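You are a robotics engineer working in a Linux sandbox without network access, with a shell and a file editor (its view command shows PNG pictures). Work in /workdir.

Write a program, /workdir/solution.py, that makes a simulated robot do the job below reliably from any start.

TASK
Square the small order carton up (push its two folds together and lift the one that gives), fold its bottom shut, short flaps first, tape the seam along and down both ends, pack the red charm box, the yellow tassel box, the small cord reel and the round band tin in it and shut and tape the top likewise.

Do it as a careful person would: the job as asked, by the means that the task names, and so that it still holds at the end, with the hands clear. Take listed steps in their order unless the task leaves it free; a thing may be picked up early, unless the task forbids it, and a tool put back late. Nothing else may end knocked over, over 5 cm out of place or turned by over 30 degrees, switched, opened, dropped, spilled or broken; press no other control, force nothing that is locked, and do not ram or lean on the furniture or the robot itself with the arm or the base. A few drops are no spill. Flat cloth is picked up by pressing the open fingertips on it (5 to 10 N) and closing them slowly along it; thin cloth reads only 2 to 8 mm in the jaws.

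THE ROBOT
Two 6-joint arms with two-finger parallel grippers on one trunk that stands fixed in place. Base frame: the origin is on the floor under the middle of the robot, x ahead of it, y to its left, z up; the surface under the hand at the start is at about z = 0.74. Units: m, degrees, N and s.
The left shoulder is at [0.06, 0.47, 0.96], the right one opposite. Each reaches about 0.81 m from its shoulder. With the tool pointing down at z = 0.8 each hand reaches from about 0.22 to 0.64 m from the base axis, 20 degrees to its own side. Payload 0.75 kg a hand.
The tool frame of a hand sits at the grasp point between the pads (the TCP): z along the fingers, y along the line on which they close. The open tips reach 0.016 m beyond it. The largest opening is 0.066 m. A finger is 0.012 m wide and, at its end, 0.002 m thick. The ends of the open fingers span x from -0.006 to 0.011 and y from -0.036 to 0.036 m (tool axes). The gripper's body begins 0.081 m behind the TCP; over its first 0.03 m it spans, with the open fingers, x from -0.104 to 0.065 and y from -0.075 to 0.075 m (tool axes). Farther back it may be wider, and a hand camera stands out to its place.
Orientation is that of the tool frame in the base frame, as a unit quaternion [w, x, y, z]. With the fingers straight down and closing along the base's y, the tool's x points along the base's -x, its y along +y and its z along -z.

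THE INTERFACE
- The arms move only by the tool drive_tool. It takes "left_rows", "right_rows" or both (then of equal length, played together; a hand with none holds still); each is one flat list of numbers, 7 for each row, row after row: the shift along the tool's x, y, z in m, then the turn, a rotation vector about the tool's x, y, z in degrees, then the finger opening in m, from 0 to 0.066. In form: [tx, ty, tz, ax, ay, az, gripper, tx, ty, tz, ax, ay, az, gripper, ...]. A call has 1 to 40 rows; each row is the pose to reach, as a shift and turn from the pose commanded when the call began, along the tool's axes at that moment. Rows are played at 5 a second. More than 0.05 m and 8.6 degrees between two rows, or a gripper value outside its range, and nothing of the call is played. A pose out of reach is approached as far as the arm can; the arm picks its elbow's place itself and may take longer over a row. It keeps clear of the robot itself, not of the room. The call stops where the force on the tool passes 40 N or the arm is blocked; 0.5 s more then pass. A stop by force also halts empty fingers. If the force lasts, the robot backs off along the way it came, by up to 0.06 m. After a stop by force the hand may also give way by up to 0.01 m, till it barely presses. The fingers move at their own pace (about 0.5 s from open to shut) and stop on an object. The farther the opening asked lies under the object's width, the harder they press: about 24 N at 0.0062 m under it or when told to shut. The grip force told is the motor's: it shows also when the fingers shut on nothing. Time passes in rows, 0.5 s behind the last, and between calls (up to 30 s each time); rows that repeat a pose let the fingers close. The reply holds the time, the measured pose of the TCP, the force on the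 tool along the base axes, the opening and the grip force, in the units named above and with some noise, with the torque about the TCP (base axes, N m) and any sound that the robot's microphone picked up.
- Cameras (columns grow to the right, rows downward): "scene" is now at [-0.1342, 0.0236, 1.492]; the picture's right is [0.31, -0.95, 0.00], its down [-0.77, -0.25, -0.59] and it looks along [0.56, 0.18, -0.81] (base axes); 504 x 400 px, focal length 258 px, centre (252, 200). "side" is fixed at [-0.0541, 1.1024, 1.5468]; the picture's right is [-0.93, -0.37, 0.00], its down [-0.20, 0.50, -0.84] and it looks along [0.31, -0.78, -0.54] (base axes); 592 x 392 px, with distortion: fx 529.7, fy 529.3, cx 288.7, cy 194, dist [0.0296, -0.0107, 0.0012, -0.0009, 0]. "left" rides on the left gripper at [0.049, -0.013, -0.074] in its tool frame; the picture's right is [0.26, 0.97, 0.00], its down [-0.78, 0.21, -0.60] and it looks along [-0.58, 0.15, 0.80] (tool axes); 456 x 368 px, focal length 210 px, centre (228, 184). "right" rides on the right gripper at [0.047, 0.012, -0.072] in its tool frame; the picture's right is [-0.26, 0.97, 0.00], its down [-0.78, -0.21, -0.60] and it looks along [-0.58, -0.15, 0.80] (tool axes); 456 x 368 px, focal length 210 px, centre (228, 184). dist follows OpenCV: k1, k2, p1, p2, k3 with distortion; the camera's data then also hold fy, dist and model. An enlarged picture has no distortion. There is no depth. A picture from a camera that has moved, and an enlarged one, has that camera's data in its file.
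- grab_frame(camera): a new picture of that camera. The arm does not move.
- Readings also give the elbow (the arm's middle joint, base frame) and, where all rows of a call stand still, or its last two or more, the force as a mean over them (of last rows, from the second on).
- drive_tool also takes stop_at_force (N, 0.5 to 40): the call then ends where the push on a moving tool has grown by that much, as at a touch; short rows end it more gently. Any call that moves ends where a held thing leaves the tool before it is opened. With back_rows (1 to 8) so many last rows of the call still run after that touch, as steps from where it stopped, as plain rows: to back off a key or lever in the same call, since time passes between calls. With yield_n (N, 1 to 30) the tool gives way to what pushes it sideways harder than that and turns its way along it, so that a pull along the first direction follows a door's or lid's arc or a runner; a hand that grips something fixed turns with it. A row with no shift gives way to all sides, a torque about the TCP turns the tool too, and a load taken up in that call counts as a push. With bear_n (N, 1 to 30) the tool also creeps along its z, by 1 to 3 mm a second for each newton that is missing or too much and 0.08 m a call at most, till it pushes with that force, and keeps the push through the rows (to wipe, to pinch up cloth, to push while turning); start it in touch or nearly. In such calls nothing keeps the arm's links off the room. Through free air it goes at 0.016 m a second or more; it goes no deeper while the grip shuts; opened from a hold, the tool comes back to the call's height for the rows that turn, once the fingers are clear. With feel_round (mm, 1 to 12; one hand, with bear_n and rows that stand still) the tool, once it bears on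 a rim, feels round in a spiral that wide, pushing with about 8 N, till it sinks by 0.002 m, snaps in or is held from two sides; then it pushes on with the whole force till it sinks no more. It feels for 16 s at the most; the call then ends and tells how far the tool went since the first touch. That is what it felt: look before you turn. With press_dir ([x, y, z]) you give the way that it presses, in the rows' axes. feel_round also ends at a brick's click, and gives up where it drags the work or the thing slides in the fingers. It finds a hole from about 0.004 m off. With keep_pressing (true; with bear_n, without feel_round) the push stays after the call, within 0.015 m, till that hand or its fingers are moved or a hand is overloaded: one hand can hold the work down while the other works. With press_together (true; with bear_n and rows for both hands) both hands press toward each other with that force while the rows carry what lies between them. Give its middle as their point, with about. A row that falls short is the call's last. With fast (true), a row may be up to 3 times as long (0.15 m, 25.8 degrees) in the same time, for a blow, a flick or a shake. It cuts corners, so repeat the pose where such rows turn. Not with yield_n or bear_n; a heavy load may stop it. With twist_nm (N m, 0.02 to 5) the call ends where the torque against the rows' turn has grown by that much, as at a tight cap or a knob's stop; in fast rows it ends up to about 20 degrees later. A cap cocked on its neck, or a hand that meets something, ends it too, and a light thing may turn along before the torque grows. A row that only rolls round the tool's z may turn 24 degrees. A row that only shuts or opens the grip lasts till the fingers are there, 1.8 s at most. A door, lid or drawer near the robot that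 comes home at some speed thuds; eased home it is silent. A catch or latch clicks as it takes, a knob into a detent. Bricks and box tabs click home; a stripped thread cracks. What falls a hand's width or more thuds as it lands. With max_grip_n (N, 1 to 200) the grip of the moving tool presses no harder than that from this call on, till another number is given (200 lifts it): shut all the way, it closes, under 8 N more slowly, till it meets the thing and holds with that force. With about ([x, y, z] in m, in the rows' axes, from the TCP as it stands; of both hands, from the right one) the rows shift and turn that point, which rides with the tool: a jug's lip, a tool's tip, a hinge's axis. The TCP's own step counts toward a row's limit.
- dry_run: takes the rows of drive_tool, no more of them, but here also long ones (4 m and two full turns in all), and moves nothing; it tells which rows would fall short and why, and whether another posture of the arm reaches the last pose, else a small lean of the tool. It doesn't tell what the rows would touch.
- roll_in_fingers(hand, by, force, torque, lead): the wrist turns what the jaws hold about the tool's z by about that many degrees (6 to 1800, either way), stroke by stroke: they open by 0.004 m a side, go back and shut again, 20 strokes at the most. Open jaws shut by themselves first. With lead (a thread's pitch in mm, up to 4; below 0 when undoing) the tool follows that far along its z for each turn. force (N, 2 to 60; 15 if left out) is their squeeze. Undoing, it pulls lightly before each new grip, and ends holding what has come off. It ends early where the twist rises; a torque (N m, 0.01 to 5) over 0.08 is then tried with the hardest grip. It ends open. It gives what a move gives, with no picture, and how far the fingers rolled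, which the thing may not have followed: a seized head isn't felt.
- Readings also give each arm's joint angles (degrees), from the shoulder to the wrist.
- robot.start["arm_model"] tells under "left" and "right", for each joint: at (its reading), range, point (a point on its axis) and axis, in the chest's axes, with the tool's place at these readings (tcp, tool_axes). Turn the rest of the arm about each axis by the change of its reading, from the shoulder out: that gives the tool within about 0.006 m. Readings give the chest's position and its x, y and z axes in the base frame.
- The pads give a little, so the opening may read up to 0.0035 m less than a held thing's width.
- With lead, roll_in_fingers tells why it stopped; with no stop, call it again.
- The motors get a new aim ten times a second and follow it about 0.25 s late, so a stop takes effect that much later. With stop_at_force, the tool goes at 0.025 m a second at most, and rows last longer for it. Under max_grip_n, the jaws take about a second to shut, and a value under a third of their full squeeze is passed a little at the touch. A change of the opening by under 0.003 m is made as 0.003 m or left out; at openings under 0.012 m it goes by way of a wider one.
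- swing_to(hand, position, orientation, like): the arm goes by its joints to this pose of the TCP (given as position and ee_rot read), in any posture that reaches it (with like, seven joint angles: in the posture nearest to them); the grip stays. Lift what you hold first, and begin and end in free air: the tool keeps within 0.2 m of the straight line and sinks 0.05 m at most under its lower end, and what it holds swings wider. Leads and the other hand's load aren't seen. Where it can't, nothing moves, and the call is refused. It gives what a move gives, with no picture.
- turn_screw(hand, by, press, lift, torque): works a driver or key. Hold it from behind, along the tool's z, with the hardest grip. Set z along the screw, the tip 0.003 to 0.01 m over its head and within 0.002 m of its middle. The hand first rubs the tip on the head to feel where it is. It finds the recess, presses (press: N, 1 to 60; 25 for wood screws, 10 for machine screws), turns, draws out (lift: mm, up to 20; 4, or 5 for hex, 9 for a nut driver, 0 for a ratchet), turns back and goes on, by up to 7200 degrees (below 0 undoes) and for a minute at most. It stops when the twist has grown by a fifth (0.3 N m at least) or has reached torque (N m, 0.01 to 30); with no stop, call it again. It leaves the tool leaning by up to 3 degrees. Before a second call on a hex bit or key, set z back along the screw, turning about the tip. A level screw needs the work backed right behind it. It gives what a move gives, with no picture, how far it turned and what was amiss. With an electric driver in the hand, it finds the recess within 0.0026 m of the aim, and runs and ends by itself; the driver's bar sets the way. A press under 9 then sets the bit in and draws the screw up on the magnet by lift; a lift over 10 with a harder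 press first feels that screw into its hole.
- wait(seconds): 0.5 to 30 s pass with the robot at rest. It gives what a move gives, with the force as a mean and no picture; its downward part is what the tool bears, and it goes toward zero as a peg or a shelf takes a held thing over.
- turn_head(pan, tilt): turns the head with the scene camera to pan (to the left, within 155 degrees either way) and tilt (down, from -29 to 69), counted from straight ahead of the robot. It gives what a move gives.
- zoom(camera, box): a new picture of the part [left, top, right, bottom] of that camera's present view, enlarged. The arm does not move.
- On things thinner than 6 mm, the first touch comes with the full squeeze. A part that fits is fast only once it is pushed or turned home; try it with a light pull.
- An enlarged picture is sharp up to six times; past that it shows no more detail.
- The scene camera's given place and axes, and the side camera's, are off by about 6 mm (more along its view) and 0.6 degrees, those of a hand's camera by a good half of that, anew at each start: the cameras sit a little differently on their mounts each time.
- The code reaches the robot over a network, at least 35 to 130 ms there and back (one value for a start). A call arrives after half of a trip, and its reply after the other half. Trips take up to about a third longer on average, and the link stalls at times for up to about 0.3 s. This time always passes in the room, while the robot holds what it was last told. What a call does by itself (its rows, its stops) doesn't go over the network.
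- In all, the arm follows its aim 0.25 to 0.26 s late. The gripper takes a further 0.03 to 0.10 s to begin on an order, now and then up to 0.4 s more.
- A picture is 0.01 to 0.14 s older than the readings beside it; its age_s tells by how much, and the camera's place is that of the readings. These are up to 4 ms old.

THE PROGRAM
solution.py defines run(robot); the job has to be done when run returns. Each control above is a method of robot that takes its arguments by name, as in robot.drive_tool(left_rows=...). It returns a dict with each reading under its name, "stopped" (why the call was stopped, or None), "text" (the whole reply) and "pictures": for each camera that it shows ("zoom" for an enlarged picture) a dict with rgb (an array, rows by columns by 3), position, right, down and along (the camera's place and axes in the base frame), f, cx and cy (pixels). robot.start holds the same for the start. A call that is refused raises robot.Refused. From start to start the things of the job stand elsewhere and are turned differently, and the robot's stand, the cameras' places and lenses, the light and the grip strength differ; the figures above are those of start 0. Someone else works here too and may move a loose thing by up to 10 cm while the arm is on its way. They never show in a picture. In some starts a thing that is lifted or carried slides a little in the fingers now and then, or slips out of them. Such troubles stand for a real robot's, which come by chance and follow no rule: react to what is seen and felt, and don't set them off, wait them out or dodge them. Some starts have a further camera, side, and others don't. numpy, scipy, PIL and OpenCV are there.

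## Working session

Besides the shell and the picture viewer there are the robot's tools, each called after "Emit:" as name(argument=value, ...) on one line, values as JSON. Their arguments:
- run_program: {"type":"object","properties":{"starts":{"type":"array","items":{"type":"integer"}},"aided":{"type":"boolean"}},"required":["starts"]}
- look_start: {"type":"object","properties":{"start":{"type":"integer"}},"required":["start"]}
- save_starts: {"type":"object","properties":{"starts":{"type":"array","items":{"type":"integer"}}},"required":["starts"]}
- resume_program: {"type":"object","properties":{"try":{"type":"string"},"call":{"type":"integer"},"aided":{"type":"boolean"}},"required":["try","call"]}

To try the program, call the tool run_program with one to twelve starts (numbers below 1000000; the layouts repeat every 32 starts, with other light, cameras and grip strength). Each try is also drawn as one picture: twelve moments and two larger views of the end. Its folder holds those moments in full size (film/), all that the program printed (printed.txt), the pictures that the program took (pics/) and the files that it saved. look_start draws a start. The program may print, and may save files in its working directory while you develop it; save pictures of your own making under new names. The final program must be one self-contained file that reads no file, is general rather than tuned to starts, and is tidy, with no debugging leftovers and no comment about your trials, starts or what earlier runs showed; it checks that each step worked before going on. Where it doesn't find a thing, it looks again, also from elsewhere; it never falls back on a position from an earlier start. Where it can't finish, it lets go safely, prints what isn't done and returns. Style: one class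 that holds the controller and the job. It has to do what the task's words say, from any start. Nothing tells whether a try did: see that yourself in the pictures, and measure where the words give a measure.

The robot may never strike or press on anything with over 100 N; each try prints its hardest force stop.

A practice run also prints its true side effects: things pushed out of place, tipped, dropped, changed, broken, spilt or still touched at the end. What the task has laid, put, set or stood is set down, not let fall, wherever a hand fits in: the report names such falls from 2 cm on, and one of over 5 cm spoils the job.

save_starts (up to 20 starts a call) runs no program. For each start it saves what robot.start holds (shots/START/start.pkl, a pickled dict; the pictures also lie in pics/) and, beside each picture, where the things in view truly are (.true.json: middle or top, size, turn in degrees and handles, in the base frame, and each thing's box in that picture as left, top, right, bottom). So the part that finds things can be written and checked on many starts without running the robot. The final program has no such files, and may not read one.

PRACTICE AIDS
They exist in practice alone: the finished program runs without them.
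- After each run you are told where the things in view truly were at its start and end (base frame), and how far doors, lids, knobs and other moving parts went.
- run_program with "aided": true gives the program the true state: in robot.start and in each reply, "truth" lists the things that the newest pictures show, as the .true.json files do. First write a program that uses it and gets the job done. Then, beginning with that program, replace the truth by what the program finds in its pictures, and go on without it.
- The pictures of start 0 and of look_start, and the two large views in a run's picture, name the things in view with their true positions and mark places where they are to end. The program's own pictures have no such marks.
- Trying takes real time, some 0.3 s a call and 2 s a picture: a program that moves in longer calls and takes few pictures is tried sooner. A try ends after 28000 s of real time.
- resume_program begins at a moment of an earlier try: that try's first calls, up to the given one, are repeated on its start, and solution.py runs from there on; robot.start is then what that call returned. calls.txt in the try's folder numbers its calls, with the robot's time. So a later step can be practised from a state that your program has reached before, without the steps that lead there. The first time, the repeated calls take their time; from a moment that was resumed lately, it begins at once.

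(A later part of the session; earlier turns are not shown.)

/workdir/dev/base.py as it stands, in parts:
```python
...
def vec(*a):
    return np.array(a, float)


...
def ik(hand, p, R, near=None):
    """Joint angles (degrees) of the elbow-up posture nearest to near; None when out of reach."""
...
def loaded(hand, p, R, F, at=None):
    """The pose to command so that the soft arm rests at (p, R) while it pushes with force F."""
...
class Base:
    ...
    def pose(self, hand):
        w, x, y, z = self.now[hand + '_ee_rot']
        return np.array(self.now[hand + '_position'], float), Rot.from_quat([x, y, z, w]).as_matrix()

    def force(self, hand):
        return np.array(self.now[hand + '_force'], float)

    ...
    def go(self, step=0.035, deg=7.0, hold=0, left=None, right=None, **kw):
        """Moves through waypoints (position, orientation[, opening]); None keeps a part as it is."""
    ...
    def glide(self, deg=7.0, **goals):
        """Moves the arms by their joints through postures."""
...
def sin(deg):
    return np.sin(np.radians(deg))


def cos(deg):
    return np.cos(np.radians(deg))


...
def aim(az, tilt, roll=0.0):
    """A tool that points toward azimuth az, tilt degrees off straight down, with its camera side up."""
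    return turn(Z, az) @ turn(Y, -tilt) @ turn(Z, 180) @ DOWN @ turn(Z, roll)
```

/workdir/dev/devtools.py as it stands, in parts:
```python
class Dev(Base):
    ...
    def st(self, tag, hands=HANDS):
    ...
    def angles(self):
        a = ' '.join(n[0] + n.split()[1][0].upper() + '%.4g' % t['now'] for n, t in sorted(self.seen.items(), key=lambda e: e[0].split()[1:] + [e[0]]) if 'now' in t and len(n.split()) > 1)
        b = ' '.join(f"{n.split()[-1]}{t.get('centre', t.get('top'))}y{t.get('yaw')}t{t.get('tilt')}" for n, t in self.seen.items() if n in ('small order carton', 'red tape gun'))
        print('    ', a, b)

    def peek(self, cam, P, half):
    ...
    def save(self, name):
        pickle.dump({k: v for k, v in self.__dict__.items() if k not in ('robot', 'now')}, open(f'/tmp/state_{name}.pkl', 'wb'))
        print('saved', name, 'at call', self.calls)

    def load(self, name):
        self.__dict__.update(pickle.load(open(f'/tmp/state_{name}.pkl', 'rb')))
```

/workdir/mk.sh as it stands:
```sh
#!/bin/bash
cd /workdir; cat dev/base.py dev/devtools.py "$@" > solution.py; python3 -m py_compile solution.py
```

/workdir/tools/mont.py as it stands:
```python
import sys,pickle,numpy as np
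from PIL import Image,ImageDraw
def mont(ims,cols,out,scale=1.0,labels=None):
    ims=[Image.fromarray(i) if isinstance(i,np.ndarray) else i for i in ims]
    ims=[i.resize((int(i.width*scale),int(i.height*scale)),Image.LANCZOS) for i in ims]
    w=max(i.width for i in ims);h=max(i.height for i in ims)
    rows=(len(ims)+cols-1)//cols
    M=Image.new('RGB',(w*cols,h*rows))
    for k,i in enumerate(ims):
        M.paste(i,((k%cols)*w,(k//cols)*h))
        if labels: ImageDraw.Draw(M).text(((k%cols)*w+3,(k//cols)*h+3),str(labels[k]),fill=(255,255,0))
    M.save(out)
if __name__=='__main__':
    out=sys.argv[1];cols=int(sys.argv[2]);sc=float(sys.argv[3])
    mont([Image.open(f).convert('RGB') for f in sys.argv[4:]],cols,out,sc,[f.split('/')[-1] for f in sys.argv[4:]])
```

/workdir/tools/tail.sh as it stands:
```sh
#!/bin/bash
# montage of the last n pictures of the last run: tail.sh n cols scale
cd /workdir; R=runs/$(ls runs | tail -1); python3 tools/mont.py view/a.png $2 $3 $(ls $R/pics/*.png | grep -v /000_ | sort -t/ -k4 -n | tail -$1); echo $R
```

Emit:
resume_program(try="037_start0", call=119, aided=true)

```text
start 0: the program ran to its end; ended at 254 s after 11 calls; force stops 0; side effects: order carton back bottom is still touched; order carton front bottom is still touched; order gun is still touched; picture: runs/039_start0/film.png
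truly, at the start (base frame, m): small order carton middle [0.432, 0.135, 0.742], turned -90.0 degrees; red charm box middle [0.384, 0.394, 0.758], turned -149.0 degrees; small order carton inside top [0.387, 0.135, 0.828], turned -90.0 degrees; yellow tassel box middle [0.562, 0.394, 0.756], turned 148.0 degrees; small cord reel middle [0.285, -0.196, 0.759], turned 19.0 degrees; round band tin middle [0.524, -0.213, 0.755], turned 101.0 degrees; small order carton left bottom flap middle [0.342, 0.17, 0.749], turned to 0.0 degrees (shut 90.0, open 0.0); small order carton left wall middle [0.432, 0.17, 0.749], turned to 2.0 degrees (shut 90.0, open 0.0); small order carton front bottom flap middle [0.338, 0.135, 0.742], turned to 0.0 degrees (shut 90.0, open 0.0); small order carton back bottom flap middle [0.338, -0.035, 0.752], turned to 0.0 degrees (shut 90.0, open 0.0); small order carton left top flap middle [0.522, 0.17, 0.749], turned to 0.0 degrees (shut 90.0, open 0.0); small order carton back wall middle [0.432, -0.035, 0.752], turned to 178.0 degrees (shut 90.0, open 0.0); small order carton front top flap middle [0.526, 0.135, 0.742], turned to 0.0 degrees (shut 90.0, open 0.0); small order carton back top flap middle [0.526, -0.035, 0.752], turned to 0.0 degrees (shut 90.0, open 0.0)
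truly, at the end (base frame, m): small order carton middle [0.314, -0.061, 0.877], turned -56.0 degrees; red charm box middle [0.384, 0.394, 0.758], turned -149.0 degrees; small order carton inside top [0.386, -0.012, 0.921], turned -56.0 degrees; yellow tassel box middle [0.562, 0.394, 0.756], turned 148.0 degrees; small cord reel middle [0.285, -0.196, 0.759], turned 19.0 degrees; round band tin middle [0.524, -0.213, 0.755], turned 101.0 degrees; small order carton left bottom flap middle [0.342, 0.052, 0.924], turned to 89.3 degrees (shut 90.0, open 0.0); small order carton back bottom flap middle [0.425, 0.011, 0.938], turned to 75.1 degrees (shut 90.0, open 0.0); red tape gun middle [0.45, -0.143, 1.073], turned -99.0 degrees; small order carton front bottom flap middle [0.349, -0.037, 0.936], turned to 78.2 degrees (shut 90.0, open 0.0); small order carton left wall middle [0.318, 0.088, 0.876], turned to 88.9 degrees (shut 90.0, open 0.0); small order carton back wall middle [0.459, 0.035, 0.876], turned to 91.1 degrees (shut 90.0, open 0.0); small order carton right bottom flap middle [0.432, -0.078, 0.924], turned to 89.2 degrees (shut 90.0, open 0.0); small order carton left top flap middle [0.318, 0.088, 0.786], turned to -0.6 degrees (shut 90.0, open 0.0); small order carton back top flap middle [0.456, 0.032, 0.783], turned to 5.3 degrees (shut 90.0, open 0.0); small order carton front top flap middle [0.314, -0.061, 0.783], turned to -0.1 degrees (shut 90.0, open 0.0)
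truly, parts that move: small order carton left bottom flap turns from 90 (shut) to 0 (open) degrees: 0 at the start, 0 to 90 on the way, 89.3 at the end; small order carton left wall turns from 90 (shut) to 0 (open) degrees: 2 at the start, 2 to 88.9 on the way, 88.9 at the end; small order carton front bottom flap turns from 90 (shut) to 0 (open) degrees: 0 at the start, 0 to 90.3 on the way, 78.2 at the end; small order carton back bottom flap turns from 90 (shut) to 0 (open) degrees: 0 at the start, 0 to 90.3 on the way, 75.1 at the end; small order carton left top flap turns from 90 (shut) to 0 (open) degrees: 0 at the start, -0.6 to 0 on the way, -0.6 at the end; small order carton back wall turns from 90 (shut) to 0 (open) degrees: 178 at the start, 91.1 to 178 on the way, 91.1 at the end; small order carton front top flap turns from 90 (shut) to 0 (open) degrees: 0 at the start, -0.1 to 1.4 on the way, -0.1 at the end; small order carton back top flap turns from 90 (shut) to 0 (open) degrees: 0 at the start, 0 to 5.3 on the way, 5.3 at the end
[52|237s] pre: R [0.585,-0.173,1.025] e[0,-6,-4] r[0,0,0] F[-5,-2,-6] g21.8
      roller u-0.147 n-0.007 z-0.078 lean -10.2 M [0.05, -0.03, -0.01] Lf [2.3, -1.1, 13.6]
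[53|239s] 5: R [0.571,-0.161,1.057] e[11,-19,-10] r[-1,-1,0] F[1,-3,-6] g22.4
      roller u-0.125 n-0.001 z-0.046 lean -11.6 M [-0.13, -0.65, -0.03] Lf [0.6, -1.0, 14.8]
   TEXT 54 heard: rip
[54|241s] 8: R [0.563,-0.154,1.082] e[14,-23,-5] r[-1,-3,0] F[-1,-4,-7] g23.2 heard: rip
      roller u-0.116 n0.005 z-0.020 lean -11.5 M [-0.29, -0.88, -0.07] Lf [1.0, -0.9, 15.0]
     bB90.3 fB90.1 lB90 rB90 bT1.7 fT1.4 lT-0.6 bW91.1 lW88.9 rW88.9 carton[0.356, -0.167, 0.877]y-22.0t90 gun[0.573, -0.165, 1.034]y153.0t91
   TEXT 56 right hand out of reach, approached as far as the arm can: row 7 (row 7: the arm is stretched; short by 0.004 m and 0.0 degrees)
[56|243s] edge: R [0.567,-0.157,1.111] e[0,0,0] r[0,0,0] F[-1,-1,-5] g22.6
      roller u-0.120 n0.003 z0.009 lean -11.5 M [0.04, -0.16, -0.03] Lf [2.6, -2.5, 13.1]
[57|247s] 0: R [0.51,-0.144,1.128] e[15,-14,-4] r[-1,-2,0] F[9,1,2] g22.8
      roller u-0.105 n-0.008 z0.014 lean 2.0 M [-0.2, -0.66, 0.01] Lf [1.5, -0.5, 13.6]
[58|249s] 4: R [0.485,-0.136,1.127] e[17,-16,-1] r[-2,-4,1] F[9,0,3] g25.6
      roller u-0.087 n-0.014 z0.012 lean 4.4 M [-0.34, -1.01, 0.15] Lf [2.2, -2.3, 13.2]
[59|251s] 10: R [0.462,-0.13,1.12] e[20,-18,0] r[-3,-5,2] F[10,-1,2] g27.8
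      roller u-0.071 n-0.023 z0.005 lean 6.7 M [-0.55, -1.2, 0.42] Lf [2.1, -0.9, 13.3]
     bB90.3 fB90.3 lB90 rB90 bT1.8 fT1.3 lT-0.6 bW91.1 lW88.9 rW88.9 carton[0.356, -0.167, 0.876]y-22.0t90 gun[0.49, -0.153, 1.083]y-48.0t72
   TEXT 61 heard: snap
     bB75.1 fB78.2 lB89.3 rB89.2 bT5.3 lT-0.6 bW91.1 lW88.9 rW88.9 carton[0.314, -0.061, 0.877]y-56.0t90 gun[0.45, -0.143, 1.073]y-99.0t71
saved mid at call 62
```

```bash
cd /workdir; tools/tail.sh 3 3 1.1
```

```text
runs/039_start0
```

View /workdir/view/a.png

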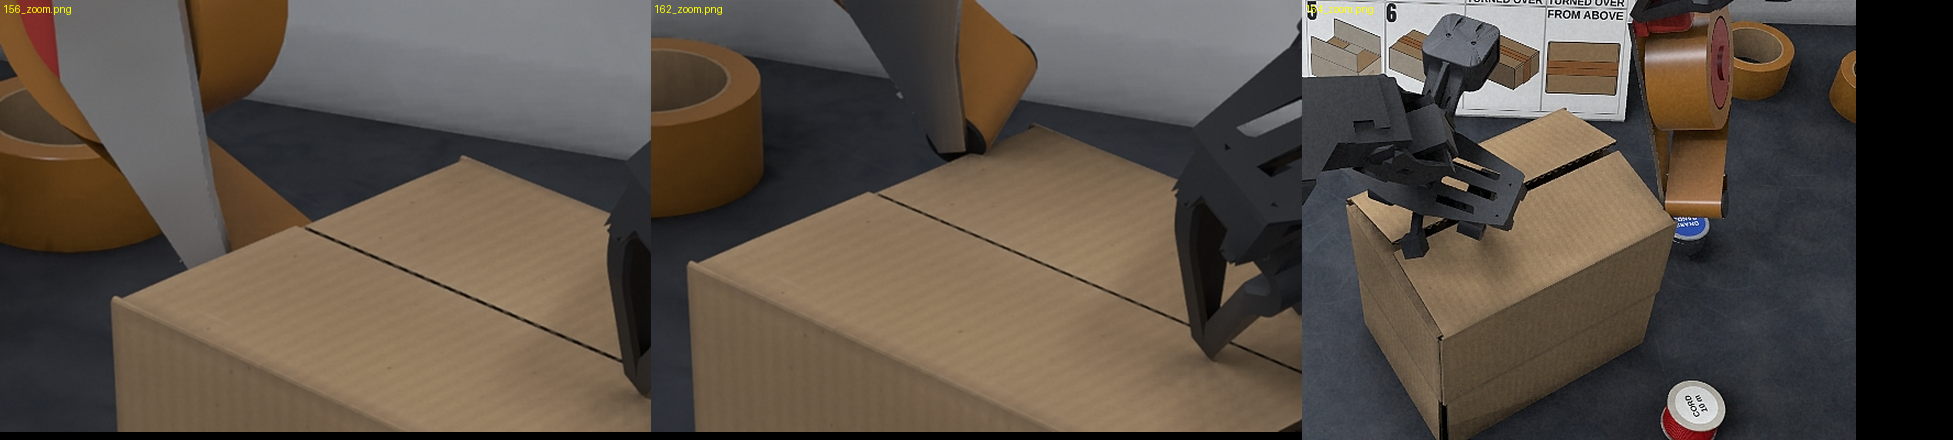

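```bash
cd /workdir; cat > dev/e24.py <<'E'

def gunR(t, lean):
    u=-(Z*cos(lean)+t*sin(lean)); w=np.cross(Z,t); return np.column_stack([u,np.cross(w,u),w])
def run(robot):
    j = Dev(robot); j.load('tape')
    cc,u,n,yaw=j.where
    def look():
        j.peek('scene',[.4,-.07,.92],.25); j.angles()
    def gun(r,a,F=np.zeros(3)): G=gunR(u,a); return loaded('right',r+G@j.GRIP,G@j.RG,F,r)
    def rep(tag):
        p,R=j.pose('right'); G=R@j.RG.T; r=p-G@j.GRIP-cc; F=j.force('right'); M=vec(*j.now['right_moment'])
        print(j.calls,tag,'roller u%.3f n%.3f z%.3f lean %.1f  Fu%.1f Fn%.1f Fz%.1f Mn%.2f Mu%.2f gap%.1f'%(r@u,r@n,r[2],np.degrees(np.arcsin(-G[:,0]@u)),F@u,F@n,F[2],M@n,M@u,j.now['right_finger_gap']*1000))
    cc=cc-n*.008
    j.go(right=gun(cc-u*.145-Z*.075,-5)); rep('pre')
    j.go(step=.01,hold=1,right=[gun(cc-u*.134-Z*.06,-5,u*8)]); rep('press')
    j.go(step=.01,hold=1,right=[gun(cc-u*.134-Z*.03,-5,u*8)]); rep('up')
    j.go(step=.01,hold=1,right=[gun(cc-u*.134-Z*.0,-3,u*8)]); rep('up')
    j.go(step=.01,hold=1,right=[gun(cc-u*.134+Z*.02,0,u*4)]); rep('up')
    j.go(step=.01,hold=1,right=[gun(cc-u*.13+Z*.04,3)]); rep('air')
    j.go(step=.01,hold=1,right=[gun(cc-u*.125+Z*.055,5)]); rep('air'); j.peek('side',cc-u*.12,.1); j.angles()
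    j.go(step=.01,hold=1,right=[gun(cc-u*.10+Z*.04,3)]); rep('air')
    j.go(step=.01,hold=1,right=[gun(cc-u*.095+Z*.015,0,-Z*12)]); rep('down'); j.peek('side',cc-u*.12,.1); j.angles()
    for k,F in enumerate((12,8,12)):
        j.go(step=.008,hold=1,right=[gun(cc+u*(-.095+.025*(k+1))+Z*.015,0,-Z*F+u*3)]); rep(F)
    j.peek('side',cc-u*.08,.12); j.angles()
    p=j.cmd['left'][0]
    j.go(step=.01,left=[(p+Z*.05,None)]); look()
    j.save('mid')
E
./mk.sh dev/e24.py
```

```text
(no output)
```

Emit:
resume_program(try="037_start0", call=119, aided=true)

```text
start 0: the program ran to its end; ended at 257 s after 17 calls; force stops 0; side effects: order gun is still touched; picture: runs/040_start0/film.png
truly, at the start (base frame, m): small order carton middle [0.432, 0.135, 0.742], turned -90.0 degrees; red charm box middle [0.384, 0.394, 0.758], turned -149.0 degrees; small order carton inside top [0.387, 0.135, 0.828], turned -90.0 degrees; yellow tassel box middle [0.562, 0.394, 0.756], turned 148.0 degrees; small cord reel middle [0.285, -0.196, 0.759], turned 19.0 degrees; round band tin middle [0.524, -0.213, 0.755], turned 101.0 degrees; small order carton left bottom flap middle [0.342, 0.17, 0.749], turned to 0.0 degrees (shut 90.0, open 0.0); small order carton left wall middle [0.432, 0.17, 0.749], turned to 2.0 degrees (shut 90.0, open 0.0); small order carton front bottom flap middle [0.338, 0.135, 0.742], turned to 0.0 degrees (shut 90.0, open 0.0); small order carton back bottom flap middle [0.338, -0.035, 0.752], turned to 0.0 degrees (shut 90.0, open 0.0); small order carton left top flap middle [0.522, 0.17, 0.749], turned to 0.0 degrees (shut 90.0, open 0.0); small order carton back wall middle [0.432, -0.035, 0.752], turned to 178.0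 degrees (shut 90.0, open 0.0); small order carton front top flap middle [0.526, 0.135, 0.742], turned to 0.0 degrees (shut 90.0, open 0.0); small order carton back top flap middle [0.526, -0.035, 0.752], turned to 0.0 degrees (shut 90.0, open 0.0)
truly, at the end (base frame, m): small order carton middle [0.356, -0.166, 0.876], turned -22.0 degrees; red charm box middle [0.384, 0.394, 0.758], turned -149.0 degrees; small order carton inside top [0.389, -0.086, 0.921], turned -22.0 degrees; yellow tassel box middle [0.562, 0.394, 0.756], turned 148.0 degrees; small cord reel middle [0.285, -0.196, 0.759], turned 19.0 degrees; round band tin middle [0.524, -0.213, 0.755], turned 101.0 degrees; small order carton left bottom flap middle [0.317, -0.057, 0.923], turned to 90.7 degrees (shut 90.0, open 0.0); red tape gun middle [0.445, -0.122, 1.081], turned -173.0 degrees; small order carton front bottom flap middle [0.372, -0.126, 0.927], turned to 90.3 degrees (shut 90.0, open 0.0); small order carton back bottom flap middle [0.408, -0.047, 0.927], turned to 89.6 degrees (shut 90.0, open 0.0); small order carton left wall middle [0.278, -0.04, 0.876], turned to 88.9 degrees (shut 90.0, open 0.0); small order carton back wall middle [0.425, -0.007, 0.876], turned to 91.1 degrees (shut 90.0, open 0.0); small order carton right bottom flap middle [0.463, -0.116, 0.923], turned to 90.7 degrees (shut 90.0, open 0.0); small order carton left top flap middle [0.277, -0.04, 0.787], turned to -0.6 degrees (shut 90.0, open 0.0); small order carton front top flap middle [0.356, -0.166, 0.783], turned to 0.7 degrees (shut 90.0, open 0.0); small order carton back top flap middle [0.424, -0.008, 0.783], turned to 2.3 degrees (shut 90.0, open 0.0)
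truly, parts that move: small order carton left bottom flap turns from 90 (shut) to 0 (open) degrees: 0 at the start, 0 to 90.7 on the way, 90.7 at the end; small order carton left wall turns from 90 (shut) to 0 (open) degrees: 2 at the start, 2 to 88.9 on the way, 88.9 at the end; small order carton front bottom flap turns from 90 (shut) to 0 (open) degrees: 0 at the start, 0 to 90.3 on the way, 90.3 at the end; small order carton back bottom flap turns from 90 (shut) to 0 (open) degrees: 0 at the start, 0 to 90.3 on the way, 89.6 at the end; small order carton left top flap turns from 90 (shut) to 0 (open) degrees: 0 at the start, -0.6 to 0 on the way, -0.6 at the end; small order carton back wall turns from 90 (shut) to 0 (open) degrees: 178 at the start, 91.1 to 178 on the way, 91.1 at the end; small order carton front top flap turns from 90 (shut) to 0 (open) degrees: 0 at the start, 0 to 1.5 on the way, 0.7 at the end; small order carton back top flap turns from 90 (shut) to 0 (open) degrees: 0 at the start, 0 to 2.3 on the way, 2.3 at the end
52 pre roller u-0.149 n-0.002 z-0.074 lean -4.8  Fu0.4 Fn-0.1 Fz-3.6 Mn0.01 Mu-0.07 gap21.8
53 press roller u-0.115 n0.002 z-0.075 lean -7.9  Fu-7.2 Fn1.9 Fz-4.7 Mn-0.97 Mu-0.12 gap23.4
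   TEXT 54 heard: rip
54 up roller u-0.114 n0.003 z-0.040 lean -7.4  Fu-4.3 Fn-1.2 Fz-6.3 Mn-0.99 Mu-0.10 gap23.4
   TEXT 55 heard: rip
55 up roller u-0.114 n0.003 z-0.011 lean -6.0  Fu-4.6 Fn-0.3 Fz-6.2 Mn-0.88 Mu-0.11 gap23.4
56 up roller u-0.117 n0.000 z0.002 lean -3.4  Fu-3.5 Fn1.7 Fz-4.5 Mn-0.14 Mu-0.00 gap23.0
57 air roller u-0.127 n-0.005 z0.018 lean 0.8  Fu0.1 Fn1.0 Fz-4.6 Mn0.09 Mu-0.05 gap21.8
58 air roller u-0.124 n-0.002 z0.035 lean 3.6  Fu-2.7 Fn2.9 Fz-2.6 Mn0.10 Mu-0.08 gap21.8
     bB90.3 fB90.1 lB90 rB90 bT1.8 fT1.3 lT-0.6 bW91.1 lW88.9 rW88.9 carton[0.356, -0.167, 0.876]y-22.0t90 gun[0.541, -0.157, 1.103]y-50.0t88
60 air roller u-0.100 n-0.005 z0.023 lean 1.6  Fu-3.3 Fn4.4 Fz-1.6 Mn0.06 Mu0.03 gap21.8
61 down roller u-0.102 n-0.005 z0.017 lean 0.8  Fu-3.1 Fn1.5 Fz12.4 Mn0.40 Mu-0.05 gap21.8
     bB90.3 fB90.3 lB90.4 rB90.5 bT1.9 fT1.1 lT-0.6 bW91.1 lW88.9 rW88.9 carton[0.356, -0.167, 0.876]y-22.0t90 gun[0.524, -0.158, 1.082]y-96.0t89
63 12 roller u-0.064 n-0.003 z0.017 lean -0.6  Fu-3.4 Fn1.9 Fz12.4 Mn0.30 Mu0.13 gap21.8
64 8 roller u-0.035 n0.000 z0.017 lean -1.3  Fu-1.9 Fn1.0 Fz8.5 Mn0.24 Mu-0.12 gap21.8
   TEXT 65 heard: snap
65 12 roller u-0.011 n-0.003 z0.017 lean -1.1  Fu-2.3 Fn-0.0 Fz9.2 Mn0.29 Mu-0.25 gap21.8
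     bB90.3 fB90.3 lB90.7 rB90.7 bT1.9 fT1.1 lT-0.6 bW91.1 lW88.9 rW88.9 carton[0.356, -0.167, 0.876]y-22.0t90 gun[0.445, -0.122, 1.081]y-173.0t89
     bB89.6 fB90.3 lB90.7 rB90.7 fT0.7 lT-0.6 bW91.1 lW88.9 rW88.9 carton[0.356, -0.166, 0.876]y-22.0t90 gun[0.445, -0.122, 1.081]y-173.0t89
saved mid at call 68
```

```bash
cd /workdir; tools/tail.sh 4 4 0.8
```

```text
runs/040_start0
```

View /workdir/view/a.png

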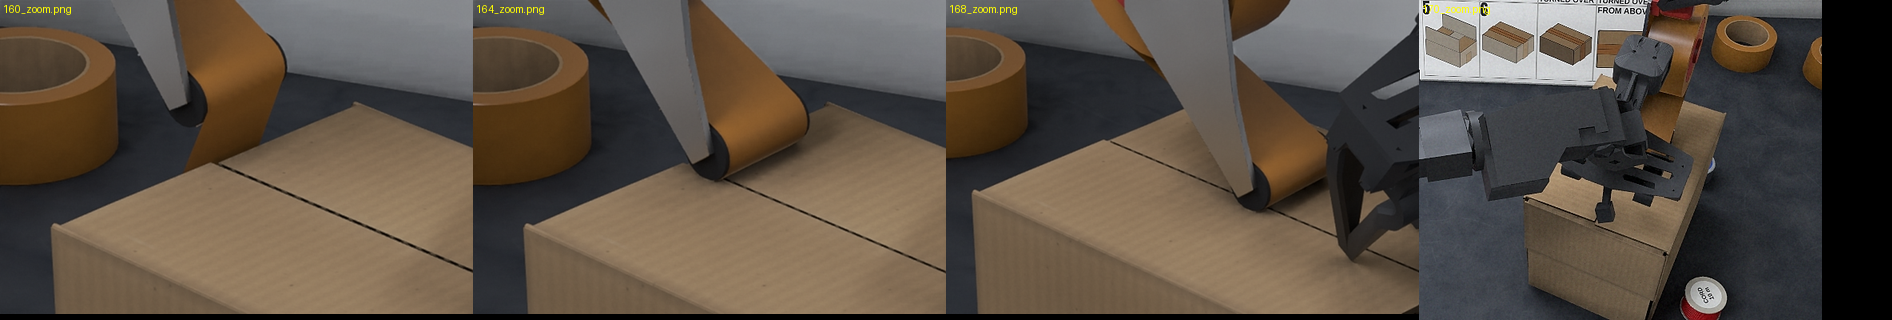

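```bash
cd /workdir; tools/tail.sh 4 2 1.3
```

```text
runs/040_start0
```

View /workdir/view/a.png

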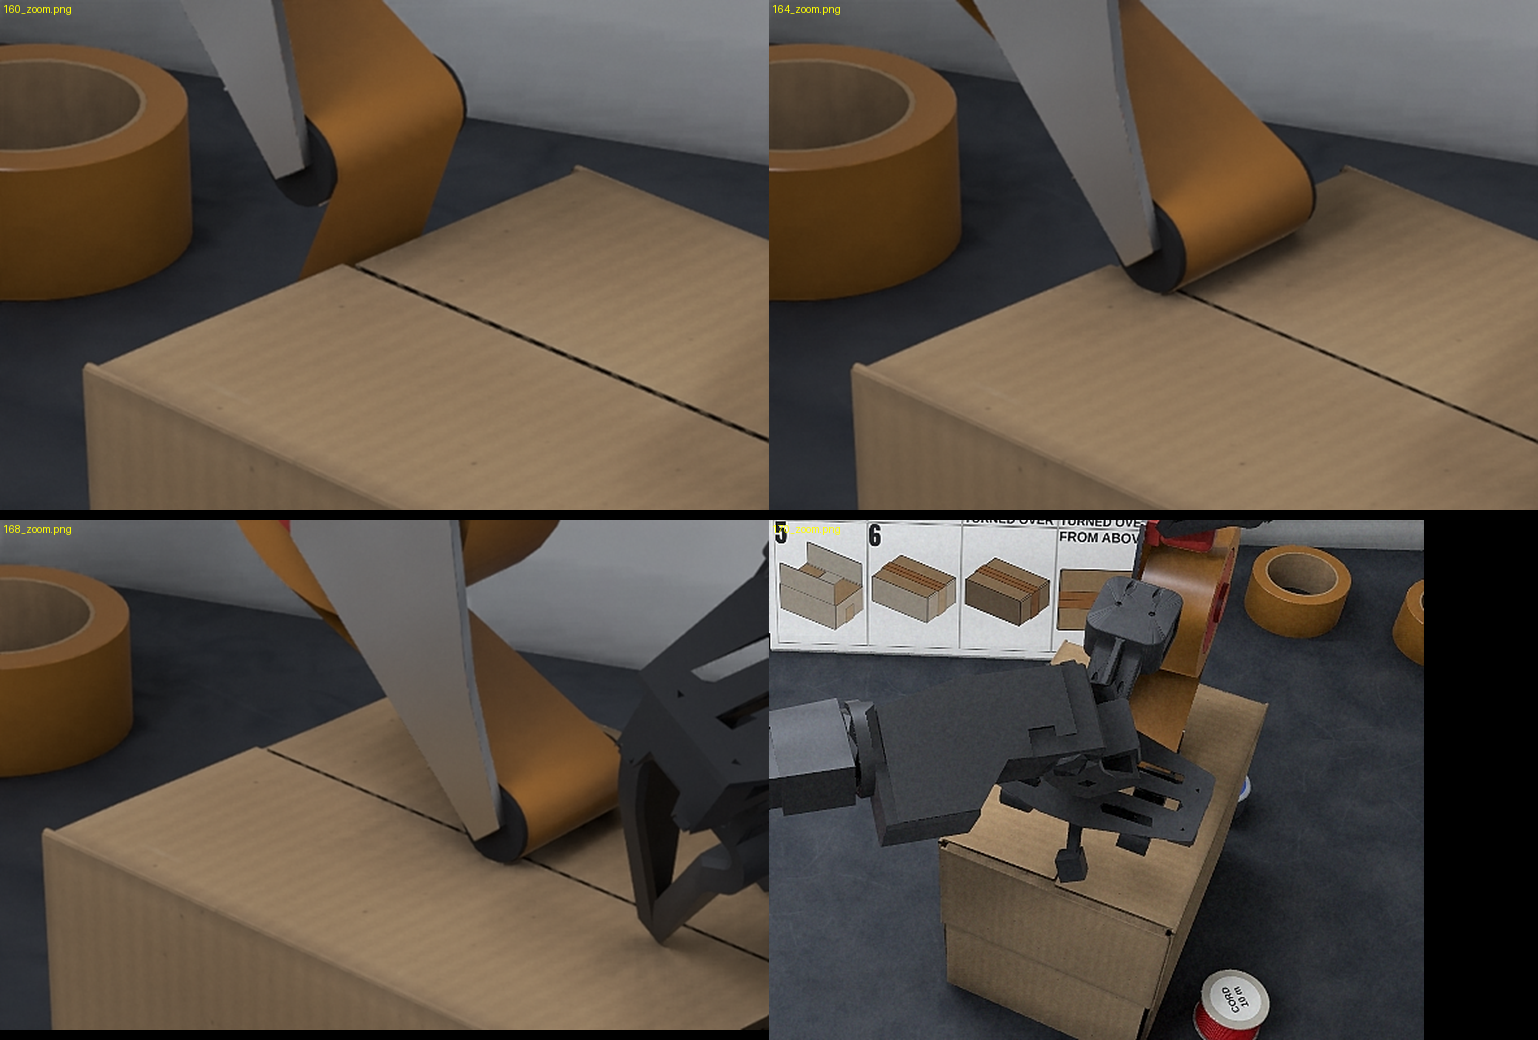

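```bash
cd /workdir
cat > dev/e25.py <<'E'

def gunR(t, lean):
    u=-(Z*cos(lean)+t*sin(lean)); w=np.cross(Z,t); return np.column_stack([u,np.cross(w,u),w])
def run(robot):
    j = Dev(robot); j.load('tape')
    cc,u,n,yaw=j.where
    def look():
        j.peek('scene',[.36,-.07,.92],.22); j.angles()
    def gun(r,a,F=np.zeros(3)): G=gunR(u,a); return loaded('right',r+G@j.GRIP,G@j.RG,F,r)
    def rep(tag):
        p,R=j.pose('right'); G=R@j.RG.T; r=p-G@j.GRIP-cc; F=j.force('right'); M=vec(*j.now['right_moment'])
        print(j.calls,tag,'roller u%.3f n%.3f z%.3f lean %.1f  Fu%.1f Fn%.1f Fz%.1f Mn%.2f Mu%.2f gap%.1f'%(r@u,r@n,r[2],np.degrees(np.arcsin(-G[:,0]@u)),F@u,F@n,F[2],M@n,M@u,j.now['right_finger_gap']*1000),j.now['stopped'] or '')
    c=cc+n*.003
    j.go(right=gun(c-u*.145-Z*.075,-5)); rep('pre')
    j.go(step=.01,hold=1,right=[gun(c-u*.134-Z*.06,-5,u*8),gun(c-u*.134-Z*.0,-3,u*8),gun(c-u*.134+Z*.02,0,u*4),gun(c-u*.13+Z*.045,3)]); rep('air')
    c=cc+n*.008
    j.go(step=.01,hold=1,right=[gun(c-u*.11+Z*.04,3),gun(c-u*.105+Z*.015,0,-Z*10)]); rep('down')
    for k,F in enumerate((10,5)):
        j.go(step=.01,hold=1,right=[gun(c+u*(-.105+.04*(k+1))+Z*.015,0,-Z*F+u*2)]); rep(F)
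    j.peek('side',cc-u*.08,.12); j.angles()
    p=j.cmd['left'][0]; R=aim(-88,45,180); t=cc+n*.075+Z*.003
    j.go(left=[(p+Z*.05+u*.02,None,0.0),(p+Z*.06+n*.1+u*.02,None)]); look()
    j.glide(left=[ik('left',t-.016*R[:,2]+Z*.03,R,vec(-55,15,90,-30,50,50))])
    j.go(step=.01,hold=1,left=loaded('left',t-.016*R[:,2],R,-Z*12,t)); j.st('hold',['left'])
    j.go(step=.012,hold=1,right=[gun(c+u*x+Z*.015,a,-Z*8+u*2) for x,a in ((0,5),(.05,12),(.11,20))]); rep('top'); look()
    j.save('end')
    j.go(step=.01,hold=1,right=[gun(c+u*.135+Z*.02,30),gun(c+u*.145+Z*.01,58),gun(c+u*.14-Z*.008,60)]); rep('round'); look()
    j.go(step=.01,hold=1,right=[gun(c+u*.134-Z*.012,60,-u*8)]); rep('press')
    j.go(step=.01,hold=1,right=[gun(c+u*.134-Z*.055,60,-u*8)]); rep('down'); look()
    for a in (50,40,30,20):
        j.go(step=.01,hold=1,right=[gun(c+u*(.134+max(0,.0284*sin(69-a)-.012))-Z*.055,a,-u*8)]); rep('cut%d'%a)
        if 'heard: snap' in j.now['text']: break
    look()
    j.go(step=.01,hold=1,right=[gun(c+u*.18-Z*.055,a),gun(c+u*.18+Z*.05,a)]); rep('away'); look()
    j.save('cut')
E
./mk.sh dev/e25.py
```

```text
(no output)
```

Emit:
resume_program(try="037_start0", call=119, aided=true)

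```text
start 0: the program ran to its end; ended at 279 s after 24 calls; force stops 0; side effects: order carton back bottom is still touched; order gun is still touched; picture: runs/041_start0/film.png
truly, at the start (base frame, m): small order carton middle [0.432, 0.135, 0.742], turned -90.0 degrees; red charm box middle [0.384, 0.394, 0.758], turned -149.0 degrees; small order carton inside top [0.387, 0.135, 0.828], turned -90.0 degrees; yellow tassel box middle [0.562, 0.394, 0.756], turned 148.0 degrees; small cord reel middle [0.285, -0.196, 0.759], turned 19.0 degrees; round band tin middle [0.524, -0.213, 0.755], turned 101.0 degrees; small order carton left bottom flap middle [0.342, 0.17, 0.749], turned to 0.0 degrees (shut 90.0, open 0.0); small order carton left wall middle [0.432, 0.17, 0.749], turned to 2.0 degrees (shut 90.0, open 0.0); small order carton front bottom flap middle [0.338, 0.135, 0.742], turned to 0.0 degrees (shut 90.0, open 0.0); small order carton back bottom flap middle [0.338, -0.035, 0.752], turned to 0.0 degrees (shut 90.0, open 0.0); small order carton left top flap middle [0.522, 0.17, 0.749], turned to 0.0 degrees (shut 90.0, open 0.0); small order carton back wall middle [0.432, -0.035, 0.752], turned to 178.0 degrees (shut 90.0, open 0.0); small order carton front top flap middle [0.526, 0.135, 0.742], turned to 0.0 degrees (shut 90.0, open 0.0); small order carton back top flap middle [0.526, -0.035, 0.752], turned to 0.0 degrees (shut 90.0, open 0.0)
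truly, at the end (base frame, m): small order carton middle [0.353, -0.173, 0.876], turned -22.0 degrees; red charm box middle [0.384, 0.394, 0.758], turned -149.0 degrees; small order carton inside top [0.386, -0.093, 0.921], turned -22.0 degrees; yellow tassel box middle [0.562, 0.394, 0.756], turned 148.0 degrees; small cord reel middle [0.285, -0.196, 0.759], turned 19.0 degrees; small order carton back bottom flap middle [0.406, -0.054, 0.927], turned to 90.3 degrees (shut 90.0, open 0.0); small order carton back wall middle [0.422, -0.014, 0.876], turned to 91.1 degrees (shut 90.0, open 0.0); red tape gun middle [0.22, -0.018, 1.115], turned -29.0 degrees; small order carton left bottom flap middle [0.315, -0.064, 0.923], turned to 90.0 degrees (shut 90.0, open 0.0); small order carton front bottom flap middle [0.37, -0.133, 0.927], turned to 90.2 degrees (shut 90.0, open 0.0); small order carton left wall middle [0.275, -0.047, 0.876], turned to 88.9 degrees (shut 90.0, open 0.0); small order carton back top flap middle [0.423, -0.012, 0.783], turned to -2.4 degrees (shut 90.0, open 0.0); small order carton left top flap middle [0.275, -0.047, 0.786], turned to -0.6 degrees (shut 90.0, open 0.0); small order carton front top flap middle [0.355, -0.169, 0.783], turned to 5.4 degrees (shut 90.0, open 0.0); carton leaflet middle [0.816, 0.05, 0.873], turned -90.0 degrees
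truly, parts that move: small order carton left bottom flap turns from 90 (shut) to 0 (open) degrees: 0 at the start, 0 to 90.3 on the way, 90 at the end; small order carton left wall turns from 90 (shut) to 0 (open) degrees: 2 at the start, 2 to 88.9 on the way, 88.9 at the end; small order carton front bottom flap turns from 90 (shut) to 0 (open) degrees: 0 at the start, 0 to 90.3 on the way, 90.2 at the end; small order carton back bottom flap turns from 90 (shut) to 0 (open) degrees: 0 at the start, 0 to 90.3 on the way, 90.3 at the end; small order carton left top flap turns from 90 (shut) to 0 (open) degrees: 0 at the start, -0.6 to 0 on the way, -0.6 at the end; small order carton back wall turns from 90 (shut) to 0 (open) degrees: 178 at the start, 91.1 to 178 on the way, 91.1 at the end; small order carton front top flap turns from 90 (shut) to 0 (open) degrees: 0 at the start, 0 to 5.4 on the way, 5.4 at the end; small order carton back top flap turns from 90 (shut) to 0 (open) degrees: 0 at the start, -2.4 to 1.8 on the way, -2.4 at the end
.08 gap21.8 
   TEXT 53 heard: rip
53 air roller u-0.128 n-0.002 z0.026 lean 1.2  Fu-1.5 Fn1.1 Fz-4.1 Mn0.04 Mu-0.15 gap21.8 
   TEXT 54 heard: rip
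54 down roller u-0.111 n0.003 z0.017 lean 0.7  Fu-1.5 Fn1.8 Fz9.8 Mn0.27 Mu-0.19 gap21.8 
   TEXT 55 heard: rip
55 10 roller u-0.064 n0.004 z0.017 lean -0.3  Fu-3.3 Fn1.5 Fz10.5 Mn0.28 Mu0.13 gap21.8 
   TEXT 56 heard: rip
56 5 roller u-0.018 n0.007 z0.017 lean -0.9  Fu-3.1 Fn2.9 Fz7.8 Mn0.30 Mu0.05 gap21.8 
     bB90.3 fB90.1 lB90.3 rB90 bT1.8 fT1.3 lT-0.6 bW91.1 lW88.9 rW88.9 carton[0.356, -0.167, 0.876]y-22.0t90 gun[0.458, -0.109, 1.081]y-157.0t89
     bB90.3 fB90.3 lB90.3 rB90.1 bT0.7 lT-0.6 bW91.1 lW88.9 rW88.9 carton[0.355, -0.168, 0.876]y-22.0t90 gun[0.456, -0.108, 1.08]y-167.0t89
[61|254s] hold: L [0.408,-0.006,0.949] e[-6,-6,24] r[-3,-1,0] F[-4,3,19] g0.0
   TEXT 62 heard: rip, rip, rip
62 top roller u0.137 n0.000 z0.004 lean 16.7  Fu0.3 Fn0.3 Fz-3.7 Mn0.22 Mu-0.14 gap21.8 
     bB90.3 fB90.3 lB90.3 rB90.1 bT-2.3 fT5.3 lT-0.6 bW91.1 lW88.9 rW88.9 carton[0.353, -0.173, 0.876]y-22.0t90 gun[0.271, -0.04, 1.08]y-37.0t85
saved end at call 63
64 round roller u0.141 n0.003 z-0.012 lean 59.5  Fu0.2 Fn0.2 Fz-2.8 Mn0.32 Mu-0.01 gap21.8 
     bB90.3 fB90.3 lB90.1 rB90 bT-2.3 fT5.3 lT-0.6 bW91.1 lW88.9 rW88.9 carton[0.353, -0.173, 0.876]y-22.0t90 gun[0.17, 0.002, 1.031]y-27.0t86
   TEXT 66 heard: rip
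66 press roller u0.124 n0.006 z-0.010 lean 60.8  Fu5.8 Fn0.6 Fz-4.9 Mn1.00 Mu-0.03 gap23.4 
   TEXT 67 heard: rip
67 down roller u0.124 n0.005 z-0.051 lean 60.6  Fu5.4 Fn0.5 Fz-2.3 Mn0.85 Mu-0.04 gap23.4 
     bB90.3 fB90.3 lB90 rB90 bT-2.3 fT5.3 lT-0.6 bW91.1 lW88.9 rW88.9 carton[0.353, -0.173, 0.876]y-22.0t90 gun[0.185, -0.003, 0.986]y-27.0t89
69 cut50 roller u0.121 n0.008 z-0.060 lean 51.5  Fu6.7 Fn3.0 Fz-5.1 Mn0.96 Mu-0.09 gap23.6 
70 cut40 roller u0.123 n0.010 z-0.051 lean 43.7  Fu8.0 Fn2.9 Fz-2.1 Mn0.68 Mu-0.06 gap23.6 
71 cut30 roller u0.130 n0.013 z-0.048 lean 33.5  Fu8.7 Fn1.9 Fz2.0 Mn0.75 Mu-0.06 gap23.6 
72 cut20 roller u0.138 n0.013 z-0.045 lean 23.3  Fu8.8 Fn1.1 Fz5.6 Mn0.86 Mu-0.25 gap23.6 
     bB90.3 fB90.2 lB90 rB90 bT-2.3 fT5.3 lT-0.6 bW91.1 lW88.9 rW88.9 carton[0.353, -0.173, 0.876]y-22.0t90 gun[0.253, -0.026, 1.026]y-29.0t88
   TEXT 74 heard: snap
74 away roller u0.180 n0.002 z0.044 lean 20.4  Fu-0.9 Fn-2.1 Fz-6.2 Mn0.15 Mu-0.09 gap23.0 
     bB90.3 fB90.2 lB90 rB90 bT-2.4 fT5.4 lT-0.6 bW91.1 lW88.9 rW88.9 carton[0.353, -0.173, 0.876]y-22.0t90 gun[0.22, -0.018, 1.115]y-29.0t88
saved cut at call 75
```

```bash
cd /workdir; tools/tail.sh 7 3 1.05
```

```text
runs/041_start0
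```

View /workdir/view/a.png

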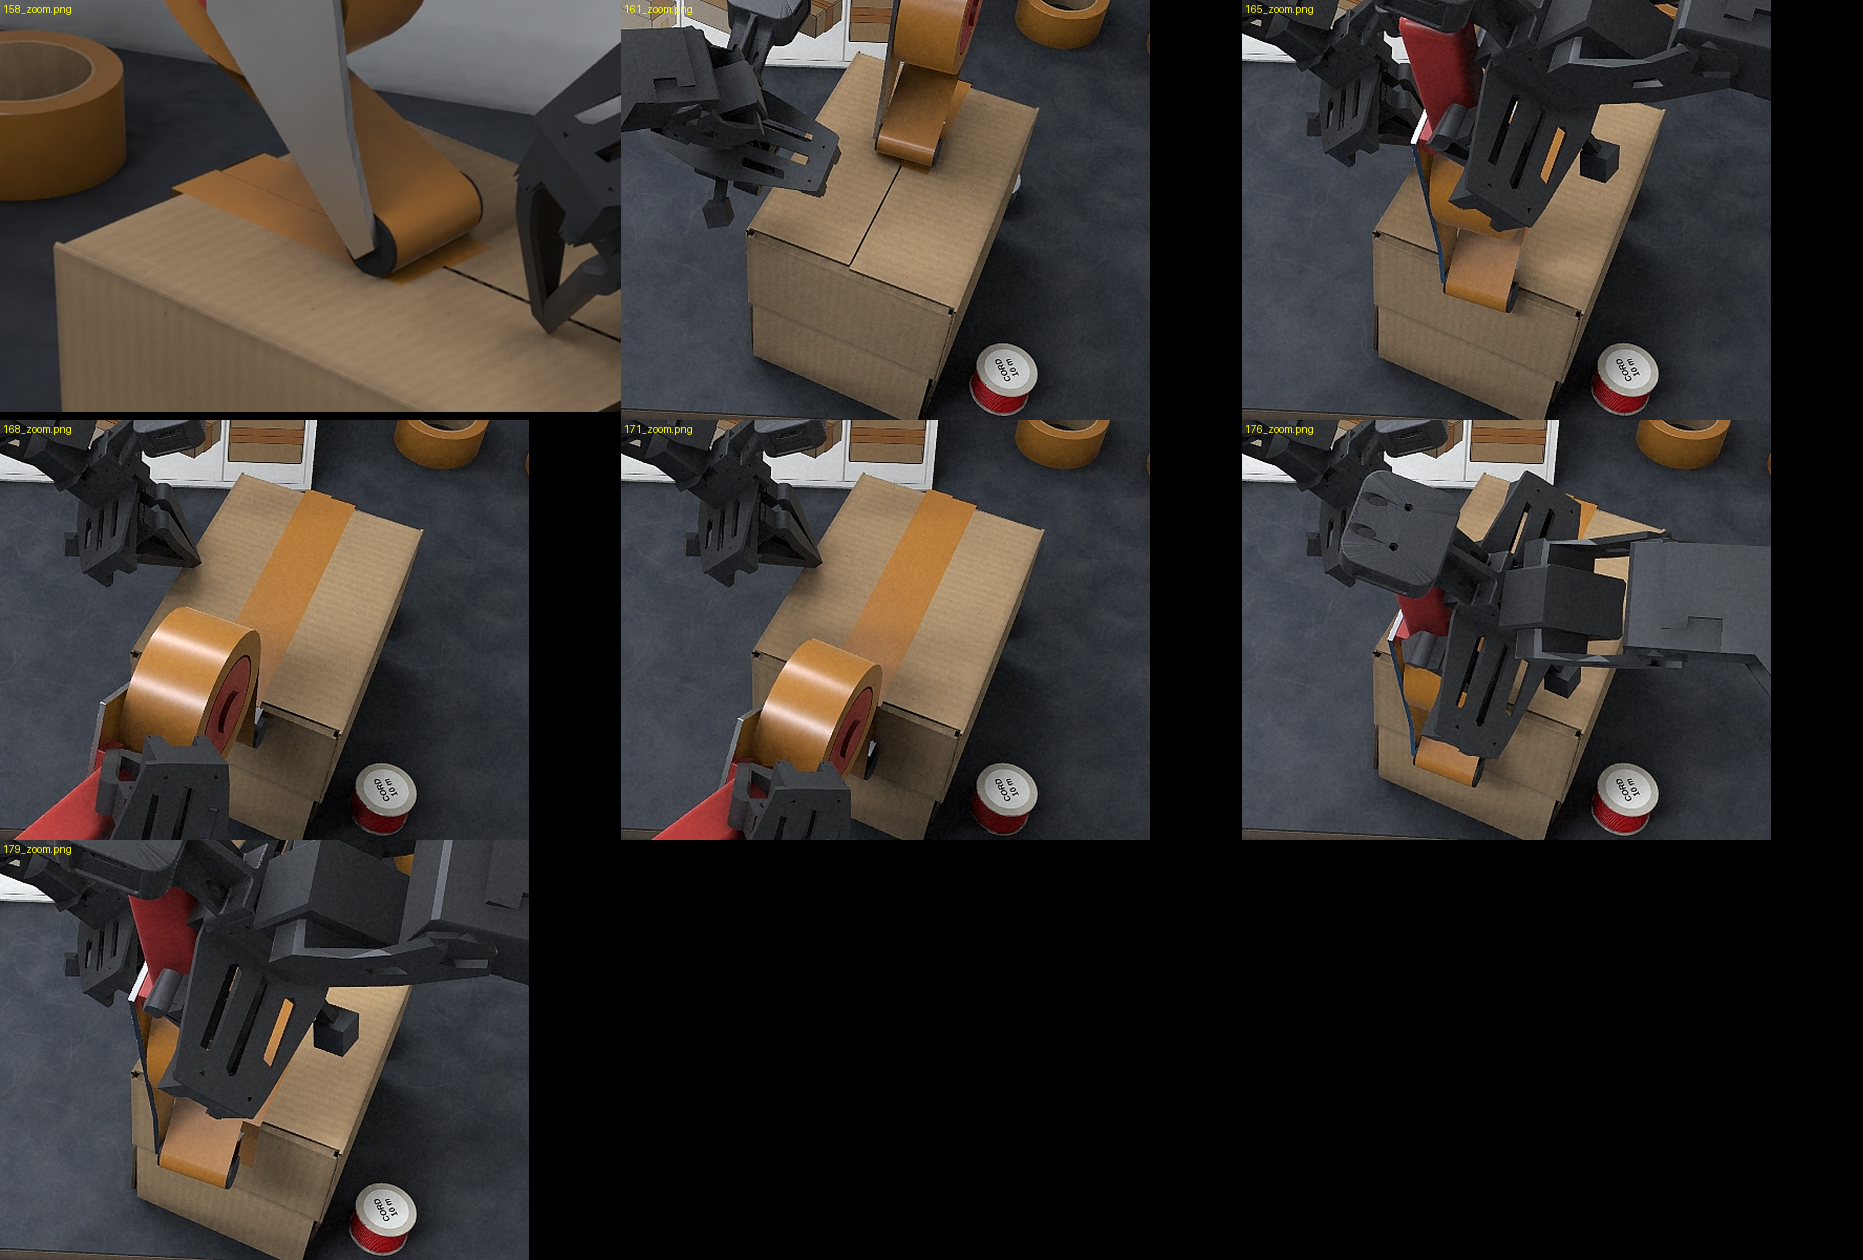

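```bash
cd /workdir
cat tools/rect.py tools/summ.py | head -60; python3 - <<'E'
import json,glob,pickle,numpy as np,cv2
ims=[]
for s in range(32):
    st=pickle.load(open(f'/workdir/shots/{s}/start.pkl','rb')); p=st['pictures']['scene']
    k=1/.0042
    xs=np.arange(.85,.13,-1/k); ys=np.arange(.62,-.85,-1/k)
    P=np.stack([*np.meshgrid(xs,ys,indexing='ij'),np.full((len(xs),len(ys)),.745)],-1)-np.array(p['position'])
    z=P@p['along']; u=p['cx']+p['f']*(P@p['right'])/z; v=p['cy']+p['f']*(P@p['down'])/z
    im=cv2.remap(np.ascontiguousarray(p['rgb'][...,::-1]),u.astype('f4'),v.astype('f4'),cv2.INTER_LINEAR)
    px=lambda x,y:(int((.62-y)*k),int((.85-x)*k))
    c=np.array([.385,-.05]); a=np.radians(142); U=np.array([np.cos(a),np.sin(a)]); N=np.array([U[1],-U[0]])
    cv2.polylines(im,[np.array([px(*(c+i*.12*U+j*.0865*N)) for i,j in((1,1),(1,-1),(-1,-1),(-1,1))])],True,(0,255,0),1)
    for f in glob.glob(f'/workdir/shots/{s}/pics/*.true.json'):
        d=json.load(open(f))
        for t in (d if isinstance(d,list) else d.get('things',d)):
            if any(w in t['name'] for w in('reel','tin','box','gun')) and 'centre' in t: cv2.circle(im,px(*t['centre'][:2]),3,(255,255,0),-1)
    cv2.putText(im,str(s),(3,16),0,.6,(0,255,255),2); ims.append(im)
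ims+= [np.zeros_like(im)]*3
cv2.imwrite('/workdir/view/a.png',np.vstack([np.hstack(ims[i:i+5]) for i in range(0,35,5)]))
E
```

```text
import json,numpy as np,cv2
from PIL import Image
def loadpic(f):
    p={k:(np.array(v) if isinstance(v,list) else v) for k,v in json.load(open(f.replace('.png','.json'))).items()}
    p['rgb']=np.array(Image.open(f).convert('RGB'));return p
def project(pic, P):
    d = np.asarray(P, float) - pic['position']; z = d @ pic['along']
    return np.stack([pic['cx'] + pic['f'] * (d @ pic['right']) / z, pic['cy'] + pic['f'] * (d @ pic['down']) / z], -1)
def rect(p,O,u,v,ur,vr,res,grid=0.02):
    U,V=np.meshgrid(np.arange(*ur,res),np.arange(vr[1],vr[0],-res))
    q=project(p,np.array(O)+U[...,None]*u+V[...,None]*v).astype(np.float32)-0.5
    im=cv2.remap(p['rgb'],q[...,0],q[...,1],cv2.INTER_CUBIC)
    g=im.copy()
    for a in np.arange(np.ceil(ur[0]/grid),ur[1]/grid)*grid:
        x=int((a-ur[0])/res);cv2.line(g,(x,0),(x,im.shape[0]),(0,255,0),1);cv2.putText(im,'%d'%round(a*1000),(x,10),0,.35,(255,255,0))
    for a in np.arange(np.ceil(vr[0]/grid),vr[1]/grid)*grid:
        y=int((vr[1]-a)/res);cv2.line(g,(0,y),(im.shape[1],y),(0,255,0),1);cv2.putText(im,'%d'%round(a*1000),(0,y),0,.35,(255,255,0))
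    return cv2.addWeighted(im,.8,g,.2,0)
import json,glob,pickle
for s in range(32):
    th={}
    for f in glob.glob(f'shots/{s}/pics/*.true.json'):
        for t in json.load(open(f))['things']: th[t['name']]=t
    d=pickle.load(open(f'shots/{s}/start.pkl','rb'))
    print('==',s,list(d['pictures']), d['chest position'], d['arm_model']['left']['point'][1], d['arm_model']['right']['point'][1], d['left_position'], d['right_position'])
    for n,t in th.items():
        if 'flap' in n or 'wall' in n: continue
        print('   ',n,t.get('centre',t.get('top')),t.get('size'),t.get('yaw'))
```

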